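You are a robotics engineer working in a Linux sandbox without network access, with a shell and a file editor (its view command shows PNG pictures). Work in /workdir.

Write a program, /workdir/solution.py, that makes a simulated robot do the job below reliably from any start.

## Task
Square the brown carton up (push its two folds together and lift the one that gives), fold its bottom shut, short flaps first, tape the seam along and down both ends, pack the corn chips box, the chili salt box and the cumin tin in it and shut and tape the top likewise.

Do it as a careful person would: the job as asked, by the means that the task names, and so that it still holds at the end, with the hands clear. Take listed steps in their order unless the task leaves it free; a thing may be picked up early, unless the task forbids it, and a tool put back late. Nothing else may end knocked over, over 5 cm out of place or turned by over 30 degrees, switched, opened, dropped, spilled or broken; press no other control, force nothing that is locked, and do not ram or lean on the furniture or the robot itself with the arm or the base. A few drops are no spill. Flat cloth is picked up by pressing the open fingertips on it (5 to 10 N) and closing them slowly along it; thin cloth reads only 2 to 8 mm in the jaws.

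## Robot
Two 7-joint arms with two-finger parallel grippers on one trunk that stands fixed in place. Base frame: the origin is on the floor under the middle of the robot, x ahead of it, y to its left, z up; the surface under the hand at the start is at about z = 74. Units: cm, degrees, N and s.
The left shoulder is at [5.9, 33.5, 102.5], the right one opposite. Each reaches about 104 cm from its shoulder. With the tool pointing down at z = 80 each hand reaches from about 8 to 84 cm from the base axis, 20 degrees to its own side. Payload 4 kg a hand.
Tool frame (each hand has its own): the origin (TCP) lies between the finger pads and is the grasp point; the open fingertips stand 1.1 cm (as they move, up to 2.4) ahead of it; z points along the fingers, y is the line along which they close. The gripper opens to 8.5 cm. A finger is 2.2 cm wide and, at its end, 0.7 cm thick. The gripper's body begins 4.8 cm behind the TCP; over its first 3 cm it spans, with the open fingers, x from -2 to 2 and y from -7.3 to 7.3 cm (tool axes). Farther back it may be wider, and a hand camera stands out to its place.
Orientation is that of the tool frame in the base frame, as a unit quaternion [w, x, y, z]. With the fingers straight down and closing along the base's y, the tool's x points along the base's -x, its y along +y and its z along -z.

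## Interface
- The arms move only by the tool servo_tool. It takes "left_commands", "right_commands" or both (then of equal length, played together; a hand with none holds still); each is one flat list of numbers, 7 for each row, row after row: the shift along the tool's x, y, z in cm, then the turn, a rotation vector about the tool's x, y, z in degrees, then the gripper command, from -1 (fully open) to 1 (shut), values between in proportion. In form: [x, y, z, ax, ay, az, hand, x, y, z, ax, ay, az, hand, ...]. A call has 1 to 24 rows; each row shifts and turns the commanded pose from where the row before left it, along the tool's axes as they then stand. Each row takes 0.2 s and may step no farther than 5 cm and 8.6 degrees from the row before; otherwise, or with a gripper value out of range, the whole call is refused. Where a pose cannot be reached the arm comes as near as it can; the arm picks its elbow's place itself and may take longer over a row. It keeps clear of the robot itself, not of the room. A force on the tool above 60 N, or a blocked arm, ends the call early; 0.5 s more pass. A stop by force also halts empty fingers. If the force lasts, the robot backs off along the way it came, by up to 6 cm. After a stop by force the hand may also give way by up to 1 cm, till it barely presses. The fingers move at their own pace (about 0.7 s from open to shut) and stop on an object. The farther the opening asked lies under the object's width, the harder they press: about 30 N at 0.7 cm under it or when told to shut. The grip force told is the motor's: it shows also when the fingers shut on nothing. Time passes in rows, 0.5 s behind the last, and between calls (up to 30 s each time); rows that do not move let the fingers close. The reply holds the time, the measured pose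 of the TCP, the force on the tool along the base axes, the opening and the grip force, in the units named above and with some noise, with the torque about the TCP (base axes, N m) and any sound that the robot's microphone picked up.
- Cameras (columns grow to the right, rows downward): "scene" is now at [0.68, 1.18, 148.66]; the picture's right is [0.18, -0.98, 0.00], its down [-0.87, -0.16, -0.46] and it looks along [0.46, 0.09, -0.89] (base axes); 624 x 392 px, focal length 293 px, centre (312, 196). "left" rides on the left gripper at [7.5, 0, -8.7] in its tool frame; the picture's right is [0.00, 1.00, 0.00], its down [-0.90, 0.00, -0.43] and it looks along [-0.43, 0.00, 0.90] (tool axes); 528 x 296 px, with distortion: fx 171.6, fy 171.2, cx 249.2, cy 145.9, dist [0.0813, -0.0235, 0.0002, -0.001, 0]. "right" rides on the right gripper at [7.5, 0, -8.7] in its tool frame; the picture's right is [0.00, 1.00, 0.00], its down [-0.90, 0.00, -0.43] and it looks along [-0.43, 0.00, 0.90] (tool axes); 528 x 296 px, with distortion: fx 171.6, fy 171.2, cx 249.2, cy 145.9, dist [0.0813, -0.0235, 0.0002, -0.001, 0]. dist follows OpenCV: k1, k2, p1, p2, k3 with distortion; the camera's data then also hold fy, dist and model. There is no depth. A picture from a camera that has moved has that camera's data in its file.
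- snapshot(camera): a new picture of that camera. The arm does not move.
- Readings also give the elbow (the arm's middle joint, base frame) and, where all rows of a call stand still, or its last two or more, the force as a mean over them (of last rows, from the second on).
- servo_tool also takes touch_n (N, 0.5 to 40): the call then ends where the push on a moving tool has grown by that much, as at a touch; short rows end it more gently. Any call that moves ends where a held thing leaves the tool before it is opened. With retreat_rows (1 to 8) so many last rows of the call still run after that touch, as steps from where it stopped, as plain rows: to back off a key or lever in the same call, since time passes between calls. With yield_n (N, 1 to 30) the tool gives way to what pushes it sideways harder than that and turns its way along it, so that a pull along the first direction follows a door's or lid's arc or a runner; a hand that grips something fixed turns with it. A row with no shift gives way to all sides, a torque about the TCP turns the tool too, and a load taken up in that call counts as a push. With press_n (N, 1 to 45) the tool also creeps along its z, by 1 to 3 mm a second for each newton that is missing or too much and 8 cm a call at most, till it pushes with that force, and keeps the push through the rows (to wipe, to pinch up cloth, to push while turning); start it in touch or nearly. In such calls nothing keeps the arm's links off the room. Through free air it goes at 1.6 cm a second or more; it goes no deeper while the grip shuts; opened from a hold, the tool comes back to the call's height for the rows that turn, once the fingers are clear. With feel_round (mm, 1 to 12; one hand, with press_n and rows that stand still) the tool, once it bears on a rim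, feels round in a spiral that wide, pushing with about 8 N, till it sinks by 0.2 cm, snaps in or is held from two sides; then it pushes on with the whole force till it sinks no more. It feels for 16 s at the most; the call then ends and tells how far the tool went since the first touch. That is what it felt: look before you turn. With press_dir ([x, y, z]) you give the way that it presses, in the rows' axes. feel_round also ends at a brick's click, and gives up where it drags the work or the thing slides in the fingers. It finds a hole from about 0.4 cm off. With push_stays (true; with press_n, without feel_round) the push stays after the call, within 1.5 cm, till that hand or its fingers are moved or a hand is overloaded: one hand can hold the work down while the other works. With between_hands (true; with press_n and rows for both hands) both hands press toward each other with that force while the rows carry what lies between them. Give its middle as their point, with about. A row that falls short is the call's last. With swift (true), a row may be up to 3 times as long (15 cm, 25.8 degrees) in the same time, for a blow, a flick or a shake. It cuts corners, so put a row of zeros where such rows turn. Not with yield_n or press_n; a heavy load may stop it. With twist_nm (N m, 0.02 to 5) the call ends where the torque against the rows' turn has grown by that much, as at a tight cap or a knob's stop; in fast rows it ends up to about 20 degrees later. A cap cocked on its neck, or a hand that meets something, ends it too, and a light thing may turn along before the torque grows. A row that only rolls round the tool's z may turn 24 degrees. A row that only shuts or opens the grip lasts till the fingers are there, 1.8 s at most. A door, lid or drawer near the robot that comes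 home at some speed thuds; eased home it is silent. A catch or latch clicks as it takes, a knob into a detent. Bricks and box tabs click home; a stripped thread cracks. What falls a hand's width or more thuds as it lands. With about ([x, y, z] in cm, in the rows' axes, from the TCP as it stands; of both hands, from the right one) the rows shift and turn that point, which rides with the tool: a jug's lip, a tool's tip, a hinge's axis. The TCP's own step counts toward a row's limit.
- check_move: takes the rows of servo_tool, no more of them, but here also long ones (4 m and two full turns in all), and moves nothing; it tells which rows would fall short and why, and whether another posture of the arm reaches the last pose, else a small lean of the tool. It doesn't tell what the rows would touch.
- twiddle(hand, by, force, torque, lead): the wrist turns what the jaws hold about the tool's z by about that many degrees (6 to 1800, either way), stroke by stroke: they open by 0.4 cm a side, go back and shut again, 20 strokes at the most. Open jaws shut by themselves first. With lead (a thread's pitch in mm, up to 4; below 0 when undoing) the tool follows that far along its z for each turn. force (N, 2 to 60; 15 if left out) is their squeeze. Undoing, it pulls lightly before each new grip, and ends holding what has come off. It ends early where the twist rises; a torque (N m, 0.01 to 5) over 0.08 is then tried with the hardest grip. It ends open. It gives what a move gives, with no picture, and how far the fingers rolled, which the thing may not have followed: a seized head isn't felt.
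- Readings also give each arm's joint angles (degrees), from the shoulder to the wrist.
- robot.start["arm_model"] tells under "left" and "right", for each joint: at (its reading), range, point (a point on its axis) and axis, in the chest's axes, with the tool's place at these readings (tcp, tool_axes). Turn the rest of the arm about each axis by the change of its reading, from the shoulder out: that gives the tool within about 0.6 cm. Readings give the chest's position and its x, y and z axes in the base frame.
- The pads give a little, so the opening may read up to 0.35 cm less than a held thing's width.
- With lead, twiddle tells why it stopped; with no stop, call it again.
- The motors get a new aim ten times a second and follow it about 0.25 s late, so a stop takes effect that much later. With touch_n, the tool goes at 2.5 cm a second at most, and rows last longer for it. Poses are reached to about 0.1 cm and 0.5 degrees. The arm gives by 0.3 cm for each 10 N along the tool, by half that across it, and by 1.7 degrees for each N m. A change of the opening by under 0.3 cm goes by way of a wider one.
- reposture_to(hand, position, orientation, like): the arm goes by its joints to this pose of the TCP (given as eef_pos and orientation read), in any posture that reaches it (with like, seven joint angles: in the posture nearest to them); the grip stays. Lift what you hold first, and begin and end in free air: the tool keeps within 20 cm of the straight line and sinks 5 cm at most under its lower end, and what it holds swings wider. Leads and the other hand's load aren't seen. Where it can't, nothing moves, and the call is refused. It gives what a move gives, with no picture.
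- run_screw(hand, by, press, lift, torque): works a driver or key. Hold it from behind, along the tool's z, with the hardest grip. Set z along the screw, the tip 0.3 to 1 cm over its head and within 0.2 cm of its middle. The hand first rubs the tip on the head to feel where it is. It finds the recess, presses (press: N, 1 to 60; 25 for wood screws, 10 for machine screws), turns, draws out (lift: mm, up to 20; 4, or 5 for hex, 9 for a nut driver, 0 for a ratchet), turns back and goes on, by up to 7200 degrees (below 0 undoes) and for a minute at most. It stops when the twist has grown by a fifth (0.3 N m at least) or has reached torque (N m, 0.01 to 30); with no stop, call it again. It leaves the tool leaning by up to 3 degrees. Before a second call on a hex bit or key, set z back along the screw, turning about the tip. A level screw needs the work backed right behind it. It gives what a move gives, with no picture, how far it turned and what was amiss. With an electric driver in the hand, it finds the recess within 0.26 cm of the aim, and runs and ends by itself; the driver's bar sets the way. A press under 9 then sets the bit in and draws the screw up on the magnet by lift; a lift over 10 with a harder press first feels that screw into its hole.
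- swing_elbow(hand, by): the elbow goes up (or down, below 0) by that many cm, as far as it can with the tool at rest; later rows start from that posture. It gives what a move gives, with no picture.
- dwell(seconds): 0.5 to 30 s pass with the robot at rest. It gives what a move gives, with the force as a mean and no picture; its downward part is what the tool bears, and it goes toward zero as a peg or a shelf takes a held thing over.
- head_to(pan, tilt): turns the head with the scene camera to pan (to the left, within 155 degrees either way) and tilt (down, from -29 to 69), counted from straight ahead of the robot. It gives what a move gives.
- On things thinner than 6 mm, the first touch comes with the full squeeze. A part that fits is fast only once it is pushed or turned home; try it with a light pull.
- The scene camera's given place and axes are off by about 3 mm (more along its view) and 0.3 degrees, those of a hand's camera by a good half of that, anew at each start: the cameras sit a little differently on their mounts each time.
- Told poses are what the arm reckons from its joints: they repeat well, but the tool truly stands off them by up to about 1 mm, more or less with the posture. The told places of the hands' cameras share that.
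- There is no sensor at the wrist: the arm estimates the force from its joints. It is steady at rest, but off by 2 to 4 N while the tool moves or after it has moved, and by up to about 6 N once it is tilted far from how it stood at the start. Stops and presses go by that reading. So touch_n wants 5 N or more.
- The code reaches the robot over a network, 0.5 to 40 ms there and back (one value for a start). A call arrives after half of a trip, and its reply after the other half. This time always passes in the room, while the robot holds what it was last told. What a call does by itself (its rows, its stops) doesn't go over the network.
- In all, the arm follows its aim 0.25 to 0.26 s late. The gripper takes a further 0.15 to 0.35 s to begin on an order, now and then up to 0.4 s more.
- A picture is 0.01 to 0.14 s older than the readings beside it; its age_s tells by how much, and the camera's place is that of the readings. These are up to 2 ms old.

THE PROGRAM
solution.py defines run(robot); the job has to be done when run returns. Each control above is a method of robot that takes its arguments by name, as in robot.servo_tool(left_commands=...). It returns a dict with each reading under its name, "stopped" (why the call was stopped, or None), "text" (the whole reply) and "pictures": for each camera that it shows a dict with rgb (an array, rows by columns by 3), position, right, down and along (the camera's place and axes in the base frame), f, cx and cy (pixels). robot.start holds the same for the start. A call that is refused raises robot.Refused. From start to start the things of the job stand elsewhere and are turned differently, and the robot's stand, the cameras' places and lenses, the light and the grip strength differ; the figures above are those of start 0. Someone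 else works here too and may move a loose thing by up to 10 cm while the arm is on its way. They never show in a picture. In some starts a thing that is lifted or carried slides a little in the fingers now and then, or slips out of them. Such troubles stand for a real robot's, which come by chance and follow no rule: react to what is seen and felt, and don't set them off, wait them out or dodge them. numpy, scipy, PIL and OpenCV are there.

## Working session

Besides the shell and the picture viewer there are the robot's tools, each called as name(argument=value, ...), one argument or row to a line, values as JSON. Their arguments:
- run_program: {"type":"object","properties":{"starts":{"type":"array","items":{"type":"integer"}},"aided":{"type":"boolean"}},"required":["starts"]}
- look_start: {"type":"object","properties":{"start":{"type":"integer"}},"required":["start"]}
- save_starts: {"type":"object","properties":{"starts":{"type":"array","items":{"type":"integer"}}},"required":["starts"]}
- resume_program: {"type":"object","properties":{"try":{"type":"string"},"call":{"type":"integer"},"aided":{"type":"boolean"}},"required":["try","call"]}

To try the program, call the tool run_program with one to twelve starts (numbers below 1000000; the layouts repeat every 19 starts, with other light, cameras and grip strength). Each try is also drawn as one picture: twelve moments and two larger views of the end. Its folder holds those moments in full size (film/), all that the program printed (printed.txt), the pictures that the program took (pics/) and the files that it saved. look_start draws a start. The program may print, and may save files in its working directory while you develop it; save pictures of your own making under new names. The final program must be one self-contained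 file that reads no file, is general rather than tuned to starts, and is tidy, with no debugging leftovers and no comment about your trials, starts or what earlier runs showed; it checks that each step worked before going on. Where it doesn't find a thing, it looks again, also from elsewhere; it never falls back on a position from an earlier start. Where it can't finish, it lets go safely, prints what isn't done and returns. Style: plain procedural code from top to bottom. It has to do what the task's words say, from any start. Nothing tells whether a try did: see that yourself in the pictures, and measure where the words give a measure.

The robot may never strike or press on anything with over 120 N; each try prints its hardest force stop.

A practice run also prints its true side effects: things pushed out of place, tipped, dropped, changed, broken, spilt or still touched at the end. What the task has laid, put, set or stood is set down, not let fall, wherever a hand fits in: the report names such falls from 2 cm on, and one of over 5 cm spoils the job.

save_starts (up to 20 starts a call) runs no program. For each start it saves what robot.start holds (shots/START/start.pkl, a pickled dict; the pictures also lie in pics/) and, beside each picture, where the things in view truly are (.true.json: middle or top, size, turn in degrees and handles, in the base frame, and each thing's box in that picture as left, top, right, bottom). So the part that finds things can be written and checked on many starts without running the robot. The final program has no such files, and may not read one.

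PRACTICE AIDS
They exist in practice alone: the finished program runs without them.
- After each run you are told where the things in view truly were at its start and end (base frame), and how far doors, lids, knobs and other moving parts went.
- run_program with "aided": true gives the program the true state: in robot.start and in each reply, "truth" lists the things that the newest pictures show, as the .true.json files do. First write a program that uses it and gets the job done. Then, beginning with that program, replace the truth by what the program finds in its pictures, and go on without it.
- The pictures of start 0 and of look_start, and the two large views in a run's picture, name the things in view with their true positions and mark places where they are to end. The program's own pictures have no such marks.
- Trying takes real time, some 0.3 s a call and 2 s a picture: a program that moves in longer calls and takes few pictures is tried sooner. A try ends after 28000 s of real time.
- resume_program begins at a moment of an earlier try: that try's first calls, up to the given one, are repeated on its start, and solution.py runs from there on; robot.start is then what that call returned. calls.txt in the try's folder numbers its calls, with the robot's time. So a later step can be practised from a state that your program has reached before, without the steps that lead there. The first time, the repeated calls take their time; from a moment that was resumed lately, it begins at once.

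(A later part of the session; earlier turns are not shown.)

```bash
cd /workdir; wc -l src/*.py dev/*.py; cat src/p1_core.py
```

```text
   480 src/p1_core.py
   213 src/p2_moves.py
   189 src/p4_places.py
   325 src/p5_steps.py
    14 dev/a1.py
    43 dev/aided.py
     1 dev/arm.py
     7 dev/corner.py
    13 dev/e1.py
    24 dev/e10.py
    25 dev/e11.py
    27 dev/e12.py
    25 dev/e13.py
    22 dev/e14.py
    26 dev/e15.py
    22 dev/e16.py
    18 dev/e17.py
    19 dev/e18.py
    20 dev/e19.py
    24 dev/e2.py
    22 dev/e3.py
    30 dev/e4.py
    21 dev/e5.py
    18 dev/e6.py
    36 dev/e7.py
    27 dev/e8.py
    15 dev/e9.py
    13 dev/job.py
    20 dev/layouts.py
    82 dev/lib0.py
   155 dev/lib1.py
    17 dev/mont.py
    40 dev/off.py
   318 dev/p5_dbg.py
     5 dev/state.py
    21 dev/t.py
    29 dev/t1.py
    15 dev/t2.py
    15 dev/t3.py
    88 dev/truth.py
    41 dev/vis.py
  2565 total
"""Square up a flat carton, tape its bottom, pack three goods and tape its top.

Poses are 4 x 4 matrices, in cm and degrees. A path is a list of (pose, jaw opening).
The carton's frame has its origin on the table under its middle, x along its length, z up.
"""
from itertools import chain
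from types import SimpleNamespace

import cv2
import numpy as np
from scipy.spatial.transform import Rotation

HANDS = ('left', 'right')
SIDE = {'left': -1, 'right': 1}
X, Y, Z = np.eye(3)
TABLE_Z = 74.0
OPEN = 8.5
GOOD = 0.6  # a plan with this mark is good enough
NO_LOAD = np.zeros((0, 4))

S = SimpleNamespace()  # what is known about the robot and the things


class Failed(Exception):
    """A step did not work."""


# ---------------------------------------------------------------- geometry

def sind(angle):
    return np.sin(np.radians(angle))


def cosd(angle):
    return np.cos(np.radians(angle))


def wrap(angle, period=360):
    return (angle + period / 2) % period - period / 2


def unit(v):
    return np.asarray(v, float) / np.linalg.norm(v)


def shift(x, y, z):
    pose = np.eye(4)
    pose[:3, 3] = x, y, z
    return pose


def turn(axis, angle):
    pose = np.eye(4)
    pose[:3, :3] = Rotation.from_rotvec(axis * angle, degrees=True).as_matrix()
    return pose


def on_table(x, y, yaw):
    return shift(x, y, TABLE_Z) @ turn(Z, yaw)


def yaw_of(pose):
    return np.degrees(np.arctan2(pose[1, 0], pose[0, 0]))


def moved(pose, points):
    return np.asarray(points, float) @ pose[:3, :3].T + pose[:3, 3]


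def tool_pose(point, target, z, x):
    """The pose with these z and x axes that brings a point of the tool to the target."""
    z = unit(z)
    x = unit(x - z * (x @ z))
    pose = np.eye(4)
    pose[:3, :3] = np.column_stack([x, np.cross(z, x), z])
    pose[:3, 3] = target - pose[:3, :3] @ point
    return pose


def difference(a, b):
    """The shift and the rotation vector, in the axes of pose a, that lead to pose b."""
    d = np.linalg.inv(a) @ b
    return d[:3, 3], Rotation.from_matrix(d[:3, :3]).as_rotvec(degrees=True)


def apart(a, b):
    """Distance and angle between two poses."""
    return tuple(np.linalg.norm(d) for d in difference(a, b))


def placed(frame, paths):
    return {hand: [(frame @ pose, jaws) for pose, jaws in path] for hand, path in paths.items()}


def both(make, arguments):
    """Paths for both hands, from a function of the hand's side and further arguments."""
    return {hand: [make(SIDE[hand], *a) for a in arguments] for hand in HANDS}


def subdivide(paths, step, angle):
    """Cut the hands' paths into equally many short pieces; a shorter path waits at its end."""
    fine = {hand: [path[0]] for hand, path in paths.items()}
    for i in range(1, max(map(len, paths.values()))):
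        ends = {hand: path[min(i, len(path) - 1)] for hand, path in paths.items()}
        legs = {hand: difference(fine[hand][-1][0], ends[hand][0]) for hand in paths}
        need = max(max(np.linalg.norm(d) / step, np.linalg.norm(r) / angle) for d, r in legs.values())
        count = max(1, int(np.ceil(need - 1e-6)))
        for hand, (d, r) in legs.items():
            start = fine[hand][-1][0]
            fine[hand] += [(start @ shift(*d * k / count) @ turn(r, k / count), ends[hand][1])
                           for k in range(1, count + 1)]
    return fine


# ---------------------------------------------------------------- the arms' shape and reach

def tip_z(jaws):
    """How far the fingertips stand ahead of the grasp point."""
    return np.interp(jaws, [0, 2, 4, 6, 8.5], [2.4, 2.35, 2.15, 1.8, 1.1])


def read_arm(hand, start):
    model = start['arm_model'][hand]
    chest = shift(*start['chest position'])
    chest[:3, :3] = np.transpose(start['chest axes'])
    points = moved(chest, model['point'])
    axes = np.array([unit(chest[:3, :3] @ axis) for axis in model['axis']])
    twists = np.zeros((7, 4, 4))
    twists[:, :3, :3] = np.cross(np.eye(3), axes[:, None])
    twists[:, :3, 3] = np.cross(points, axes)
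    tool_axes = np.array(model['tool_axes'])
    low, high = np.transpose(model['range'])
    return SimpleNamespace(at=np.array(model['at']), low=low, high=high, points=points, axes=axes, twists=twists,
                           tool=chest @ tool_pose(np.zeros(3), model['tcp'], tool_axes[2], tool_axes[0]))


def forward(hand, q):
    """Tool poses, joint points and joint axes for an array of postures."""
    arm = S.arm[hand]
    a = np.radians(q - arm.at)[..., None, None]
    links = np.eye(4) + np.sin(a) * arm.twists + (1 - np.cos(a)) * (arm.twists @ arm.twists)
    for i in range(1, 7):
        links[..., i, :, :] = links[..., i - 1, :, :] @ links[..., i, :, :]
    points = (links[..., :3, :3] @ arm.points[..., None])[..., 0] + links[..., :3, 3]
    axes = (links[..., :3, :3] @ arm.axes[..., None])[..., 0]
    return links[..., 6, :, :] @ arm.tool, points, axes


def step_toward(hand, q, target):
    """The least joint motion toward a pose, as the servo makes it, and the error before it."""
    tool, points, axes = forward(hand, q)
    twist = np.cross(tool[:, :3, :3], target[:3, :3], axis=-2).sum(-1) / 2
    error = np.hstack([target[:3, 3] - tool[:, :3, 3], 20 * twist])
    jacobian = np.concatenate([np.cross(axes, tool[:, None, :3, 3] - points), 20 * axes], -1)
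    normal = jacobian.transpose(0, 2, 1) @ jacobian + 0.3 * np.eye(6)
    change = (jacobian @ np.linalg.solve(normal, error[..., None]))[..., 0]
    change /= np.maximum(1, np.abs(change).max(-1, keepdims=True) / 0.6)
    return q + np.degrees(change), np.abs(tool - target).max((1, 2))


def joint_margin(hand, q):
    return np.minimum(q - S.arm[hand].low, S.arm[hand].high - q).min(-1)


def postures(hand, pose):
    """Many different sets of joint angles that bring the tool to a pose."""
    q = np.random.default_rng(0).uniform(S.arm[hand].low, S.arm[hand].high, (240, 7))
    for _ in range(22):
        q, error = step_toward(hand, q, pose)
    q = wrap(q)
    return q[(error < 0.02) & (joint_margin(hand, q) > 2)]


def hand_balls(jaws):
    """Balls (x, y, z, radius) that fill the gripper, its camera and the wrist."""
    finger = [(0, jaws / 2, tip_z(jaws) - 1, 1.0), (0, jaws / 2 + 0.6, tip_z(jaws) - 3, 1.3),
              (0, 2.0 + 0.42 * jaws, tip_z(jaws) - 5.6, 1.9), (0, 4.4 + 0.13 * jaws, -7, 2.0),
              (5.7, 2.4, -15.7, 3.0)]
    body = [(0, 0, -8, 3.2), (0, 0, -12, 4.0), (-3.8, 0, -10, 2.4), (8.2, 0, -9.7, 2.4),
            (0, 0, -18, 4.5), (0, 0, -24, 5.0)]
    return np.array(finger + [(x, -y, z, r) for x, y, z, r in finger] + body)


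def arm_balls(hand, q, jaws):
    """Balls that fill the arm, the hand and its load, for postures [time, choice, joint]."""
    tool, points, _ = forward(hand, q)
    local = np.array([np.vstack([hand_balls(w), S.load[hand]]) for w in jaws])[:, None]
    ends = local[..., :3] @ tool[..., :3, :3].swapaxes(-1, -2) + tool[..., None, :3, 3]
    shares = np.array([[1, 0, 0], [1, 0, 0], [.7, .3, 0], [.45, .55, 0], [.22, .78, 0], [0, 1, 0],
                       [0, .75, .25], [0, .5, .5], [0, .25, .75], [0, 0, 1]])
    links = shares @ points[..., [1, 3, 5], :]
    links[..., 0, 2] -= 13
    return np.concatenate([links, ends], -2), np.r_[6.5, 7, 6.5, 6.5, 6.5, 7.5, 6.5, 6, 5.5, 6, local[0, 0, :, 3]]


def ball_gap(a, radii_a, b, radii_b):
    square = (a * a).sum(-1)[..., :, None] + (b * b).sum(-1)[..., None, :] - 2 * a @ b.swapaxes(-1, -2)
    return (np.sqrt(np.maximum(square, 0)) - radii_a[:, None] - radii_b).min((-1, -2))


def obstacles(skip):
    """Boxes (pose, half size) for the robot's trunk, the bounds of the work space and the things."""
    boxes = [(shift(-2, 0, 80), (8, 8, 80)), (shift(0, 153, 100), (200, 100, 100)),
             (shift(200, 0, 100), (100, 200, 100)), (shift(-122, 0, 100), (100, 200, 100))]
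    for name, pose in S.where.items():
        if name not in skip:
            boxes += [(pose @ shift(*np.add(low, high) / 2), np.subtract(high, low) / 2)
                      for low, high in S.shape[name]]
    return boxes


def box_gap(balls, radii, skip):
    gap = np.inf
    for pose, half in obstacles(skip):
        outside = np.maximum(np.abs((balls - pose[:3, 3]) @ pose[:3, :3]) - half, 0)
        gap = np.minimum(gap, (np.sqrt(np.einsum('...i,...i', outside, outside)) - radii).min(-1))
    return gap


def own_gap(balls, radii):
    """How far an arm's wrist and hand stay from its upper part."""
    return ball_gap(balls[..., :6, :], radii[:6], balls[..., 9:, :], radii[9:])


def free_room(balls, radii, skip=()):
    """How far an arm's balls stay from the table, the obstacles and the arm's own upper part."""
    return np.min([(balls[..., 2] - radii).min(-1) - TABLE_Z + 0.6, box_gap(balls, radii, skip),
                   own_gap(balls, radii)], axis=0)


def hand_room(waypoint, skip):
    balls = hand_balls(waypoint[1])
    return box_gap(moved(waypoint[0], balls[:, :3]), balls[:, 3], skip)


def other(hand):
    return HANDS[1 - HANDS.index(hand)]


def resting_balls(hand):
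    return arm_balls(hand, joints(hand)[None, None], [S.goal[hand][1]])


def follow(hand, path, skip):
    """Postures from which the arm gets through a fine path, each with a mark from 0 (barely) to 1 (easily)."""
    track = [postures(hand, path[0][0])]
    for pose, _ in path[1:]:
        q, error = step_toward(hand, step_toward(hand, track[-1], pose)[0], pose)
        good = (error < 0.3) & (joint_margin(hand, q) > 1) & (np.abs(q - track[-1]).max(-1) < 25)
        track = [t[good] for t in track + [q]]
        if not good.any():
            return None
    track = np.array(track)
    if track.size == 0:
        return None
    balls, radii = arm_balls(hand, track, [jaws for _, jaws in path])
    marks = np.minimum([joint_margin(hand, track).min(0) / 15,
                        free_room(balls[..., :10, :], radii[:10], set(skip) - {'carton'}).min(0) / 4,
                        own_gap(balls, radii).min(0) / 3,
                        np.full(len(track[0]), box_gap(balls[:, 0, 10:], radii[10:], skip).min() / 1.5)], 1.3)
    effort = np.abs((track[0] - joints(hand)) * (1, 1.5, 0.8, 1, 0.5, 0.6, 0.3)).max(-1) / 500
    mark, liking = np.minimum(marks.min(0), 1), marks.mean(0) / 2 - effort
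    best = [i for i in np.argsort(-mark - liking) if mark[i] > 0][:20]
    if not best or (balls[:, 0, 10:, 2] - radii[10:]).min() < TABLE_Z - 0.6:
        return None
    return SimpleNamespace(q=track[0, best], mark=mark[best], liking=liking[best], balls=balls[:, best], radii=radii)


def plan(paths, skip=()):
    """Start postures for the hands' paths, the best first, and their mark; None if there are none."""
    found = []
    for hand, path in subdivide(paths, 3.0, 7.0).items():
        found.append(follow(hand, path, skip))
        if not found[-1]:
            return None
    a, b = found[0], found[-1]
    mark, liking = a.mark, a.liking
    if len(found) == 2:
        if ball_gap(a.balls[:, 0, 10:], a.radii[10:], b.balls[:, 0, 10:], b.radii[10:]).min() < 0:
            return None
        gap = np.array([np.minimum(ball_gap(a.balls[:, [i], :10], a.radii[:10], b.balls, b.radii),
                                   ball_gap(a.balls[:, [i]], a.radii, b.balls[:, :, :10], b.radii[:10])).min(0)
                        for i in range(len(a.q))])
        mark, liking = np.minimum(np.minimum.outer(a.mark, b.mark), gap / 3), np.add.outer(a.liking, b.liking) / 2
    ranked = [index for index in sorted(np.ndindex(mark.shape), key=lambda i: -mark[i] - liking[i]) if mark[index] > 0]
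    if not ranked:
        return None
    starts = []
    for index in ranked:
        q = np.array([arm.q[i] for arm, i in zip(found, index)])
        if len(starts) < 6 and all(np.abs(q - earlier).max() > 30 for earlier in starts):
            starts.append(q)
    return SimpleNamespace(starts=[dict(zip(paths, q)) for q in starts], paths=paths, mark=mark.max(),
                           rank=(mark + liking).max(), swept=(a.balls[:, 0], a.radii))


def best_plan(options, skip=(), enough=0.9):
    """The best plan for one of several alternative paths, with that alternative's key, or None."""
    best = None
    for key, paths in options.items():
        found = plan(paths, skip)
        if found and (best is None or found.rank > best.rank):
            best, found.key = found, key
            if best.mark >= enough:
                break
    return best


def mark_of(found):
    return found.mark if found else 0


def route(hand, goal, jaws):
    """Postures that lead from the present one to the goal clear of everything, or None."""
    start, arm, rest = joints(hand), S.arm[hand], resting_balls(other(hand))
    shares = np.linspace(0, 1, 21)[:, None, None]

    def room(q):
        balls, radii = arm_balls(hand, q, [jaws] * len(q))
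        return np.minimum(free_room(balls, radii), ball_gap(balls, radii, *rest) - 1.5)

    def clear(a, b):
        q = a + shares * (b - a)
        wanted = np.minimum(5, np.minimum(first + np.abs(q - start).max(-1) / 10,
                                          last + np.abs(q - goal).max(-1) / 10) - 0.7)
        return (room(q) > wanted).all(0)

    first, last = room(np.array([[start, goal]]))[0]
    if last < -1.5:
        return None
    if clear(start[None], goal[None])[0]:
        return [goal]
    reached, leading = [], []
    for spread in (15, 25, 40, 40, 60, 60, 90):
        via = start + S.random.uniform(-0.1, 1.1, (120, 1)) * (goal - start) + S.random.normal(0, spread, (120, 7))
        via = np.clip(via, arm.low + 6, arm.high - 6)
        via = via[room(via[None])[0] > 5]
        if len(via):
            reached += list(via[clear(start[None], via)])
            leading += list(via[clear(via, goal[None])])
        pairs = sorted(((a, b) for a in reached[:60] for b in leading[:60]),
                       key=lambda ab: np.abs(np.diff([start, *ab, goal], axis=0)).max(-1).sum())[:150]
        if pairs:
            good = clear(*np.transpose(pairs, (1, 0, 2)))
            if good.any():
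                return [*pairs[good.argmax()], goal]
    return None


# ---------------------------------------------------------------- moving

def pose_of(hand):
    w, x, y, z = S.last[hand + '_orientation']
    pose = shift(*S.last[hand + '_eef_pos'])
    pose[:3, :3] = Rotation.from_quat([x, y, z, w]).as_matrix()
    return pose


def joints(hand):
    return np.array(S.last[hand + '_joint angles'], float)


def force(hand):
    return np.array(S.last[hand + '_force'], float)


def width(hand):
    return S.last[hand + '_grip_width']


def wait(seconds):
    S.last = S.robot.dwell(seconds=seconds)


def play(rows):
    """Send up to 24 fine steps for both hands."""
    commands = {}
    for hand, path in rows.items():
        numbers = []
        for pose, jaws in path:
            numbers += [*np.concatenate(difference(S.aim[hand], pose)), np.clip(1 - 2 * jaws / OPEN, -1, 1)]
            S.aim[hand] = pose
        commands[hand + '_commands'] = [float(n) for n in numbers]
    S.last = S.robot.servo_tool(**commands)
    S.heard += [line for line in S.last['text'].split('\n') if line.startswith('heard')]


def go(paths, step=3.0, rest=0):
    """Move along the paths, at most `step` cm a row, and stand still for `rest` rows."""
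    paths = {hand: list(paths.get(hand, [S.goal[hand]])) for hand in HANDS}
    S.goal = {hand: path[-1] for hand, path in paths.items()}
    for _ in range(12):
        fine = subdivide({hand: [(S.aim[hand], 0)] + path for hand, path in paths.items()}, step, min(7, 1 + 3 * step))
        fine = {hand: path[1:] + path[-1:] * rest for hand, path in fine.items()}
        for first in range(0, len(fine['left']), 24):
            play({hand: path[first:first + 24] for hand, path in fine.items()})
            if S.last['stopped'] or 'out of reach' in S.last['text']:
                break
        else:
            return
        S.aim = {hand: pose_of(hand) for hand in HANDS}
        if 'left the tool' not in (S.last['stopped'] or ''):
            break
        off = [sum(apart(S.aim[hand], pose)[0] for hand, (pose, _) in zip(HANDS, row))
               for row in zip(*(fine[hand][first:first + 24] for hand in HANDS))]
        paths = {hand: path[first + int(np.argmin(off)):] for hand, path in fine.items()}
    S.goal = {hand: (S.aim[hand], S.goal[hand][1]) for hand in HANDS}
    raise Failed(S.last['stopped'] or 'a pose is out of reach')


def reposture(hand, pose, q):
    x, y, z, w = Rotation.from_matrix(pose[:3, :3]).as_quat().tolist()
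    S.last = S.robot.reposture_to(hand=hand, position=pose[:3, 3].tolist(), orientation=[w, x, y, z], like=q.tolist())
    if S.last['stopped']:
        S.aim = {h: pose_of(h) for h in HANDS}
        S.goal[hand] = (S.aim[hand], S.goal[hand][1])
        raise Failed(S.last['stopped'])
    S.aim[hand] = pose
    S.goal[hand] = (pose, S.goal[hand][1])


def travel(hand, q, pose, jaws):
    """Bring an arm through free air to a posture and its pose; tells whether there was a way."""
    for _ in range(5):
        stations = route(hand, q, S.goal[hand][1])
        if stations is None:
            return False
        steps, start = [], joints(hand)
        for station in stations:
            count = int(np.ceil(np.abs(station - start).max() / 35))
            steps += [start + (station - start) * k / count for k in range(1, count + 1)]
            start = station
        try:
            for posture in steps[:-1]:
                reposture(hand, forward(hand, posture)[0], posture)
            reposture(hand, pose, q)
        except S.robot.Refused:
            continue
        if jaws != S.goal[hand][1]:
            go({hand: [(pose, jaws)]}, rest=3)
        return True
    return False


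def park(hand):
    """Lift a hand to its own side, where it hides nothing and is in nobody's way."""
    spots = [tool_pose(np.zeros(3), (x, -SIDE[hand] * y - 8, z), -Z, turn(Z, yaw)[:3, 0])
             for x, y, z in ((36, 42, 106), (40, 38, 114)) for yaw in (0, 90, 180, 270)]
    if any(apart(S.aim[hand], pose)[0] < 1 for pose in spots):
        return
    plans = filter(None, (plan({hand: [(pose, S.goal[hand][1])]}) for pose in spots))
    if not any(travel(hand, p.starts[0][hand], *p.paths[hand][0]) for p in sorted(plans, key=lambda p: -p.rank)):
        raise Failed(f'the {hand} arm finds no way to its side')


def take_up(chosen):
    """Bring the arms to the start of planned paths, moving one aside if it bars the other's way."""
    hands = list(chosen.paths)
    if len(hands) == 1 and ball_gap(*chosen.swept, *resting_balls(other(hands[0]))).min() < 5:
        park(other(hands[0]))
    for aside in (None, *HANDS):
        if aside:
            park(aside)
        for start in chosen.starts:
            waiting = hands
            for _ in hands:
                waiting = [hand for hand in waiting if not travel(hand, start[hand], *chosen.paths[hand][0])]
            if not waiting:
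                return
    raise Failed('the arms find no way to their places')


def begin(robot):
    S.robot, S.last = robot, robot.start
    S.arm = {hand: read_arm(hand, robot.start) for hand in HANDS}
    S.aim = {hand: pose_of(hand) for hand in HANDS}
    S.goal = {hand: (S.aim[hand], OPEN) for hand in HANDS}
    S.load = {hand: NO_LOAD for hand in HANDS}
    S.where, S.shape, S.heard, S.home = {}, {}, [], None
    S.random = np.random.default_rng(1)
```

```bash
cd /workdir; cat src/p2_moves.py
```

```text
# ---------------------------------------------------------------- the things' sizes

END, WALL, FLAP = 11.2, 7.65, 7.6      # from the carton's middle to its end walls and long walls; a flap's length
MIDDLE = {'lying': 7.85, 'bottom': 12.6, 'top': 5.3}   # height of the walls' middle, by the side that is up
CARTON = {'flat': [((-11.2, -12.7, 0), (26.2, 12.7, 1.4))],
          'lying': [((-11.4, -12.7, 0), (11.4, 12.7, 15.7))],
          'bottom': [((-11.4, -7.9, 0), (11.4, 7.9, 25.3))],
          'top': [((-11.4, -7.9, 0), (11.4, 7.9, 18)), ((-11.4, -14.5, 10), (11.4, 14.5, 17))]}
GOODS = {'corn chips box': (12, 5.5, 4), 'chili salt box': (8, 4.8, 3.6), 'cumin tin': (5.2, 5.2, 3.8)}
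# where the goods go: across the carton, at what level, and how far off their middle they are held
PACKED = {'corn chips box': (0, 0.4, 2), 'chili salt box': (2.8, 4.4, 0), 'cumin tin': (-4.1, 4.4, 0)}
SPREAD = 58                            # how far the top's long flaps stay bent outward for packing
SLANTS, SAG = (40, 30, 20, 10, 0), 4   # the hand's slant on the gun's handle, best first; the lifted gun's sag
LEG = 5.0                              # how far the tape runs down each end
FIRST, LAST, CUTTING = -12, -63, -37   # the gun's tilt on the first end, on the last end and for the cut
SHAPES = {'carton': CARTON['flat'],
          'tape gun': [((-1.9, -4.5, 0), (8.9, 6.3, 5.8)), ((8, -6.3, 0), (15.4, 1, 5.8)),
                       ((-15.4, -3, 0), (0, -0.6, 4.5))],
          'leaflet': [((-21, -9.7 + 4.5 * k, 0), (21, 9.7, 9 + 9 * k)) for k in range(3)],
          **{name: [((-a / 2, -b / 2, 0), (a / 2, b / 2, h))] for name, (a, b, h) in GOODS.items()}}
ROLLER = shift(14.15, -5.05, 2.9)      # the tape gun's roller, in the frame of the lying gun
GUN_BALLS = np.array([(-10.6, 5.9, 0, 5.6), (-1, 0, 0, 1.5), (-4, 1, 1.5, 2), (-4, 1, -1.5, 2),
                      (-23, 3.2, 0, 2), (-28, 3.2, 0, 2)])


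# ---------------------------------------------------------------- hand poses, in the frame of the thing worked on

def raised(waypoint, height):
    return shift(0, 0, height) @ waypoint[0], waypoint[1]


def paired(rows):
    """Paths for both hands, from rows of (left waypoint, right waypoint)."""
    return dict(zip(HANDS, map(list, zip(*rows))))


def part(paths, first, last=None):
    return {hand: path[first:last] for hand, path in paths.items()}


def on_flat(side, height):
    """Fingertips on the flat carton, left and right of its middle."""
    return tool_pose((0, 0, tip_z(4)), (7.5 + 10 * side, 0, height), -Z * cosd(6) - side * X * sind(6), side * X), 4.0


def at_left_fold(along, lean):
    """Both fingertips on the table, against the left fold."""
    return tool_pose((-1.1, 0, tip_z(OPEN)), (along - 11, 0, 0.15 + 2.2 * sind(lean)),
                     X * sind(lean) - Z * cosd(lean), -X), OPEN


def hook(along, height, facing, lean=14):
    """The inside of one fingertip at a spot, with the other finger to the left of it."""
    return tool_pose((0, facing * OPEN / 2, tip_z(OPEN)), (along, 0, height),
                     -Z * cosd(lean) - X * sind(lean), facing * Y), OPEN


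def folds_squeezed(facing, angle, squeeze, slide=0, lean=4):
    """The hands at both folds, with the right one lifted by an angle about the bottom wall's right crease."""
    drop = np.clip((angle - 8) / 25, 0, 1.3)
    return (at_left_fold(slide + squeeze, lean),
            hook(11 + slide + 15 * cosd(angle) - squeeze, 0.5 + 15 * sind(angle) - drop, facing))


def corner_hooked(facing, angle, slide, lift=0):
    """One fingertip on top of the opened carton, the other round its upper right crease."""
    return hook(10.8 + slide + 15 * cosd(angle), 15 * sind(angle) - 1.4 + lift, facing)


def opening_paths(facing):
    """Squeeze the folds, lift the right one, bend the carton past square and let it come back."""
    left, right = folds_squeezed(facing, 0, -1.5)
    away = raised(at_left_fold(1, 15), 14)
    rows = [(raised(left, 7), raised(right, 7)), (left, right)]
    rows += [folds_squeezed(facing, *a) for a in (
        (0, 0.7), (4, 0.7), (4, 2.2), (10, 2.0), (15, 1.4), (20, 0.9), (30, 0.5), (40, 0, 0, 8), (50, 0, 2, 12),
        (60, 0, 6, 18), (70, 0, 10, 25), (80, 0, 13, 32), (90, 0, 14, 36), (98, 0, 14, 36))]
    rows += [(left, corner_hooked(facing, 100, 14)) for left in (rows[-1][0], raised(at_left_fold(11, 36), 1), away)]
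    rows += [(away, corner_hooked(facing, angle, 13)) for angle in (108, 116, 124, 131)]
    rows += [(away, corner_hooked(facing, angle, 13, lift))
             for angle, lift in ((120, 0.2), (110, 0.2), (100, 0.4), (90, 1.1), (78, 1.1))]
    return paired(rows + [(away, hook(28, 19, facing, 3))])


def dragging_paths(start, end, depth=0.0):
    """Press on the flat carton with both hands and slide it to another place."""
    step, twist = difference(start, end)

    def press(side, share, height):
        pose, jaws = on_flat(side, height)
        return start @ shift(*step * share) @ turn(twist, share) @ pose, jaws

    return both(press, [(0, 8), (0, 2)] + [(k / 4, 1 - depth) for k in range(5)] + [(1, 8)])


def at_end_wall(side, roll, cone, gap, jaws):
    """Both fingertips on an end wall, from the carton's axis; the wrist stands off that axis toward `roll`."""
    up = moved(turn(X, roll), Z)
    camera = 1 if cone < 50 else -1
    return tool_pose((1.1 * camera, 0, tip_z(jaws)), side * (END + 0.2 + gap) * X,
                     -side * X * cosd(cone) - up * sind(cone), camera * up), jaws


def carry_paths(start, end, before, after, angle, roll, cone, lift=1.2):
    """Squeeze the carton's ends, lift it, roll it by an angle about its length and set it down at `end`."""
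    step, twist = difference(start, end)
    offset = moved(turn(X, -angle), Z) * (3.0 if angle == 0 else 1.6 * (after == 'top'))
    jaws = 4.0 if angle else 6.0

    def hold(side, share, above, gap, rise=0):
        height = MIDDLE[before] * cosd(angle * share) + MIDDLE[after] * abs(sind(angle * share)) + above
        middle = start @ shift(*step * share + height * Z) @ turn(twist, share) @ turn(X, angle * share)
        return raised((middle @ shift(*offset) @ at_end_wall(side, roll, cone, gap, jaws)[0], jaws), rise)

    rise = 6 if angle else 11
    return both(hold, [(0, 0, 2.5, rise), (0, 0, 1.5), (0, 0, -0.6)] + [(k / 6, lift, -0.6) for k in range(7)]
                + [(1, 0, -0.6), (1, 0, 1.5), (1, 0, 2.5, rise)])


def at_flap(out, crease, angle, gap, radius, lean, jaws, face=1):
    """Both fingertips on a flap's outer (face 1) or inner (-1) side; at angle 0 the flap stands upright."""
    normal = face * (out * cosd(angle) + Z * sind(angle))
    spot = crease + radius * (Z * cosd(angle) - out * sind(angle)) + (0.2 + gap) * normal
    z, x = -Z * cosd(lean) - out * sind(lean), out * cosd(lean) - Z * sind(lean)
    return tool_pose((0, 0, tip_z(jaws)), spot + 1.1 * abs(x @ normal) * normal, z, x), jaws


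def short_flap_paths(up):
    """Bend both short flaps in, well past level, so that they stay level."""
    def push(side, angle, gap=0, rise=0):
        lean = np.interp(angle, (10, 60), (2, 9))
        return raised(at_flap(side * X, side * END * X + (MIDDLE[up] + 4.7) * Z, angle, gap, 6, lean, 5), rise)

    return both(push, [(0, 2.5, 5), (0, 2.5)] + [(a,) for a in np.linspace(0, 152, 11)]
                + [(a,) for a in np.linspace(135, 70, 5)] + [(70, 0, 9)])


def long_flap_paths(up):
    """Press both long flaps shut."""
    def push(side, angle, gap=0, rise=0):
        lean = np.interp(angle, (10, 70), (2, 22))
        return raised(at_flap(side * Y, side * WALL * Y + (MIDDLE[up] + 5.1) * Z, angle, gap, 5.5, lean, 8), rise)

    spread = SPREAD * (up == 'top')
    out = 3 + spread / 10
    return both(push, [(-spread, out, 7 + spread / 10), (-spread, out)] + [(a,) for a in np.linspace(-spread, 96, 10)]
                + [(a,) for a in (75, 55, 35)] + [(35, 0, 8)])


def spreading_paths():
    """Bend both long flaps of the top outward, to let a hand in."""
    def push(side, angle, gap=0, rise=0):
        return raised(at_flap(side * Y, side * WALL * Y + (MIDDLE['top'] + 5.1) * Z, angle, gap, 6, 12, 8, -1), rise)

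    return both(push, [(0, 1.3, 7), (0, 1.3)] + [(a,) for a in np.linspace(0, -100, 8)] + [(-70,), (-45,), (-45, 0, 8)])


def gun_grip(slant):
    """The tool's pose on the gun's handle, in the roller's frame."""
    return tool_pose(np.zeros(3), (-19, 3.25, 0.3), X * sind(slant) - Z * cosd(slant), X)


def roller_at(along, height, tilt):
    """The roller's frame over the seam; at tilt 0 the gun hangs straight down from its handle."""
    return tool_pose(np.zeros(3), (along, 0, height), Y, X * sind(tilt) - Z * cosd(tilt))


def on_lid(along, height, lean):
    """The open fingertips on both long flaps, astride the seam."""
    out = X * cosd(35) - Y * sind(35)
    return tool_pose((1.1 * np.sign(lean), 0, tip_z(OPEN)), (along, 0, height),
                     -Z * cosd(lean) - out * sind(lean), out), OPEN


def beside_lid(along, height, lean):
    pose, jaws = on_lid(along, height, lean)
    return shift(0, -16, 8) @ pose, jaws


def taping_paths(up, grip):
    """An outline of the taping: the left hand holds the flaps ahead of the gun, then behind it."""
    lid = MIDDLE[up] + 5.3
    ahead, behind = (6, lid, 15), (-6, lid, -10)
    left = ([raised(on_lid(*ahead), 9)] + [on_lid(*ahead)] * 4 + [raised(on_lid(*ahead), 4)]
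            + [beside_lid(*ahead), beside_lid(*behind), raised(on_lid(*behind), 4)]
            + [on_lid(*behind)] * 5 + [raised(on_lid(*behind), 9)])
    right = ([(-17, -3, FIRST), (-14.5, -LEG, FIRST), (-12, -LEG, FIRST), (-12, 1.5, FIRST)] + [(-5, 1, FIRST)] * 3
             + [(8, 1, CUTTING)] * 3 + [(12, 1, LAST), (12, -LEG, LAST), (12, -LEG, CUTTING), (15, -LEG, CUTTING),
                                        (17, -3, CUTTING)])
    return {'left': left, 'right': [(roller_at(x, lid + z, tilt) @ grip, 0.0) for x, z, tilt in right]}


def gun_paths(frame, grip, jaws):
    return {'right': [raised((frame @ ROLLER @ grip, jaws), height) for height in (9, 0, 14)]}


def moving_path(name, start, end, clearing, spin, facing, way):
    """Take one of the goods from above, carry it at some height and set it down."""
    _, breadth, height = S.size[name]
    jaws = breadth + 2

    def grasp(at, side):
        return at @ tool_pose(np.zeros(3), (-side * PACKED[name][2], 0, height - 1.2), -Z, side * X)

    pick, place = grasp(start @ turn(Z, spin), 1), grasp(end, facing)
    high, over = (shift(0, 0, TABLE_Z + clearing - pose[2, 3]) @ pose for pose in (pick, place))
    angle = wrap(yaw_of(over) - yaw_of(high))
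    angle -= 360 * np.sign(angle) * way
    between = [shift(*(over - high)[:3, 3] * k / 3) @ high @ turn(Z, -angle * k / 3) for k in range(4)]
    return ([raised((pick, jaws), 11), (pick, jaws)] + [(pose, 0.0) for pose in [pick, *between, place]]
            + [(place, breadth + 1.2), (over, breadth + 1.2)])
```

```bash
cd /workdir; cat src/p4_places.py
```

```text
# ---------------------------------------------------------------- choosing where to work

def patch(low, high, height=3):
    """Points all over a rectangle, a little above the table."""
    xs, ys = (np.linspace(a, b, 2 + int((b - a) / 2.5)) for a, b in zip(low[:2], high))
    return np.array([(x, y, height) for x in xs for y in ys])


def spare(frame, points, skip='carton'):
    """How far points of a frame stay from the other things."""
    return box_gap(moved(frame, points), 0, [skip])


def free_way(start, end, points):
    """Whether points of the carton come no nearer than 1 cm to another thing on its way."""
    step, twist = difference(start, end)
    least = min(1.0, spare(start, points) - 0.2)
    return all(spare(start @ shift(*step * k / 8) @ turn(twist, k / 8), points) > least for k in range(1, 9))


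def inside_table(frame, points):
    """How far points of a frame stay from the table's front edge and its left edge."""
    return moved(np.linalg.inv(S.table) @ frame, points)[:, :2].min()


def plan_with(load, paths, skip):
    """Plan as if the right hand held this load."""
    held, S.load['right'] = S.load['right'], load
    found = plan(paths, skip)
    S.load['right'] = held
    return found


def gun_balls(grip):
    return np.column_stack([moved(np.linalg.inv(grip), GUN_BALLS[:, :3]), GUN_BALLS[:, 3]])


def opening_options(frame):
    return {facing: placed(frame, opening_paths(facing)) for facing in (-1, 1)}


def rolling_options(frame, before, after, angle):
    return {(roll, cone): carry_paths(frame, frame, before, after, angle, -np.sign(angle) * roll, cone)
            for cone in (28, 38) for roll in (55, 35, 20, 70)}


def sliding_options(start, end, up):
    lift = 1.2 if free_way(start, end, patch((-12, -8.5), (12, 8.5))) else 7
    return {(roll, cone): carry_paths(start, end, up, up, 0, roll, cone, lift)
            for cone in (80, 86) for roll in (0, -15, 15)}


def moving_options(name, start, end, clearing):
    """Ways to move one of the goods in which the hand fits beside it."""
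    spins = range(0, 360, 45 if name == 'cumin tin' else 180)
    paths = {(hand, spin, facing, way): moving_path(name, start, end, clearing, spin, facing, way)
             for hand in HANDS for way in (0, 1) for spin in spins for facing in (1, -1)}
    return {key: {key[0]: path} for key, path in paths.items()
            if min(hand_room(raised(path[1], height), [name]) for height in (0, 4, 8)) > 0.3}


def packing_options(name, start, carton):
    return moving_options(name, start, carton @ shift(0, *PACKED[name][:2]) @ turn(Z, 90), 23.5)


def grid(xs, ys, yaws, wanted):
    """Frames on the table, the most like the wanted (x, y, yaw) first."""
    places = sorted(((x, y, yaw) for x in xs for y in ys for yaw in yaws),
                    key=lambda place: np.linalg.norm(np.subtract(place, wanted) * (1, 0.7, 0.4)))
    return [on_table(*place) for place in places]


def first_good(frames, plans, most=40, least=0.1):
    """The first frame whose plans are all good; failing that, the best of the first few, or None."""
    best, best_mark = None, least
    for count, frame in enumerate(frames):
        mark = 1
        for found in plans(frame):
            mark = min(mark, mark_of(found))
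            if mark <= best_mark:
                break
        if mark > best_mark:
            best, best_mark = frame, mark
        if best_mark >= GOOD or count >= (5 * most if best is None else most):
            break
    return best


def choose_flat_place(least):
    """The nearest place to which the flat carton can be slid so that the hands fit beside its folds."""
    start = S.where['carton']
    area = patch(*CARTON['flat'][0])
    beside = np.array([(-14, y, 3) for y in (-5, 0, 5)] + [(x, y, 4) for x in (28, 31) for y in (-2, 2)])
    places = []
    for dx in range(-18, 13, 3):
        for dy in range(-14, 15, 2):
            for angle in range(-30, 31, 6):
                frame = shift(dx, dy, 0) @ start @ shift(7.5, 0, 0) @ turn(Z, angle) @ shift(-7.5, 0, 0)
                room = spare(frame, np.vstack([area, beside]))
                if room > 1 and inside_table(frame, [(-11, -9, 0), (26, -9, 0)]) > 0:
                    cost = np.hypot(dx, dy) + abs(angle) / 5 + abs(wrap(yaw_of(frame) + 92)) / 4 - 4 * min(room, 3)
                    places.append((cost, frame))

    def plans(frame):
        yield best_plan(opening_options(frame), ['carton'], GOOD)
        yield plan(dragging_paths(start, frame), ['carton'])

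    return first_good((frame for _, frame in sorted(places, key=lambda place: place[0])
                       if free_way(start, frame, area)), plans, 20, least)


def carton_places(frames, half_size):
    """Those frames where the carton stands on the table, with so much room round its middle, and can be slid to."""
    area, room = patch((-11.4, -8), (11.4, 8), 7), patch(np.negative(half_size), half_size)
    return (frame for frame in frames if inside_table(frame, [(-11.4, 0, 0), (11.4, 0, 0)]) > -1.5
            and inside_table(frame, area) > -4.5 and spare(frame, room) > 1 and free_way(S.where['carton'], frame, area))


def way_to(frame):
    if frame is not S.where['carton']:
        yield best_plan(sliding_options(S.where['carton'], frame, S.stance), ['carton'], GOOD)


def sealing_plans(frame):
    grip = gun_grip(SLANTS[0] + SAG)
    yield plan_with(gun_balls(grip), placed(frame, taping_paths(S.stance, grip)), ['carton', 'tape gun'])
    yield plan(placed(frame, short_flap_paths(S.stance)), ['carton'])
    yield plan(placed(frame, long_flap_paths(S.stance)), ['carton'])


def choose_sealing_place():
    """Where both arms can fold and tape."""
    frames = [S.where['carton']] + grid(range(34, 52, 2), range(-27, 4, 3), range(-145, -114, 5), (41, -15, -130))
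    return first_good(carton_places(frames, (12.5, 9)), lambda frame: chain(sealing_plans(frame), way_to(frame)), 60, 0.3)


def choose_rolling_place(rolls):
    """Where both arms can roll the carton."""
    def plans(frame):
        for roll in reversed(rolls):
            yield best_plan(rolling_options(frame, *roll), ['carton'], GOOD)

    frames = [S.where['carton']] + grid(range(36, 68, 3), range(-33, 4, 3), range(-102, -70, 6), (42, -19, -96))
    return first_good(carton_places(frames, (16, 14)), lambda frame: chain(plans(frame), way_to(frame)))


def choose_packing_place(names):
    """Where the top flaps can be spread and a hand can bring these goods."""
    def plans(frame):
        where, S.where = S.where, {**S.where, 'carton': frame}
        options = {name: packing_options(name, S.where.pop(name), frame) for name in names}
        S.where = where
        if not all(options.values()):
            yield None
        for count, name in enumerate(names, 1):
            yield best_plan(options[name], [*names[:count], 'carton'], GOOD)
        yield plan(placed(frame, spreading_paths()), ['carton'])

    frames = grid(range(32, 60, 3), range(-33, 1, 3), range(-150, -79, 10), (39, -16, -125))
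    return first_good(carton_places(frames, (12.5, 9)), lambda frame: chain(plans(frame), way_to(frame)))


def choose_spot(name, carton):
    """Where one of the goods is out of the way of the carton, here and at its next place."""
    start, around = S.where[name], patch(*S.shape[name][0])
    needed = moved(carton, patch(*S.shape['carton'][0]))

    def room(frame):
        return min(8, spare(frame, around, name), ball_gap(needed, np.zeros(len(needed)), moved(frame, around), 0))

    frames = [frame for frame in grid(range(26, 74, 2), range(-50, 36, 2), (0, 45, 90, 135), (50, 20, 0))
              if inside_table(frame, around) > 2.5 and room(frame) > 3.5]
    return first_good(sorted(frames, key=lambda frame: -room(frame) // 1.5),
                      lambda frame: [best_plan(moving_options(name, start, frame, 11), [name], GOOD)], 15)


def gun_plan(frame, slant):
    return plan_with(NO_LOAD, gun_paths(frame, gun_grip(slant), 5.5), ['tape gun'])


def choose_gun_place():
    """Where the gun is easy to take, and out of the arms' way while they turn the carton."""
    area = patch((-15.4, -6.3), (15.4, 6.3))
    frames = [frame for frame in grid(range(38, 100, 4), range(-78, -30, 4), range(-15, 61, 15), (54, -72, 15))
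              if inside_table(frame, area) > 4 and spare(frame, area, 'tape gun') > 12]
    frame = first_good(frames, lambda frame: [gun_plan(frame, SLANTS[0])])
    return S.where.get('tape gun', S.home) if frame is None else frame
```

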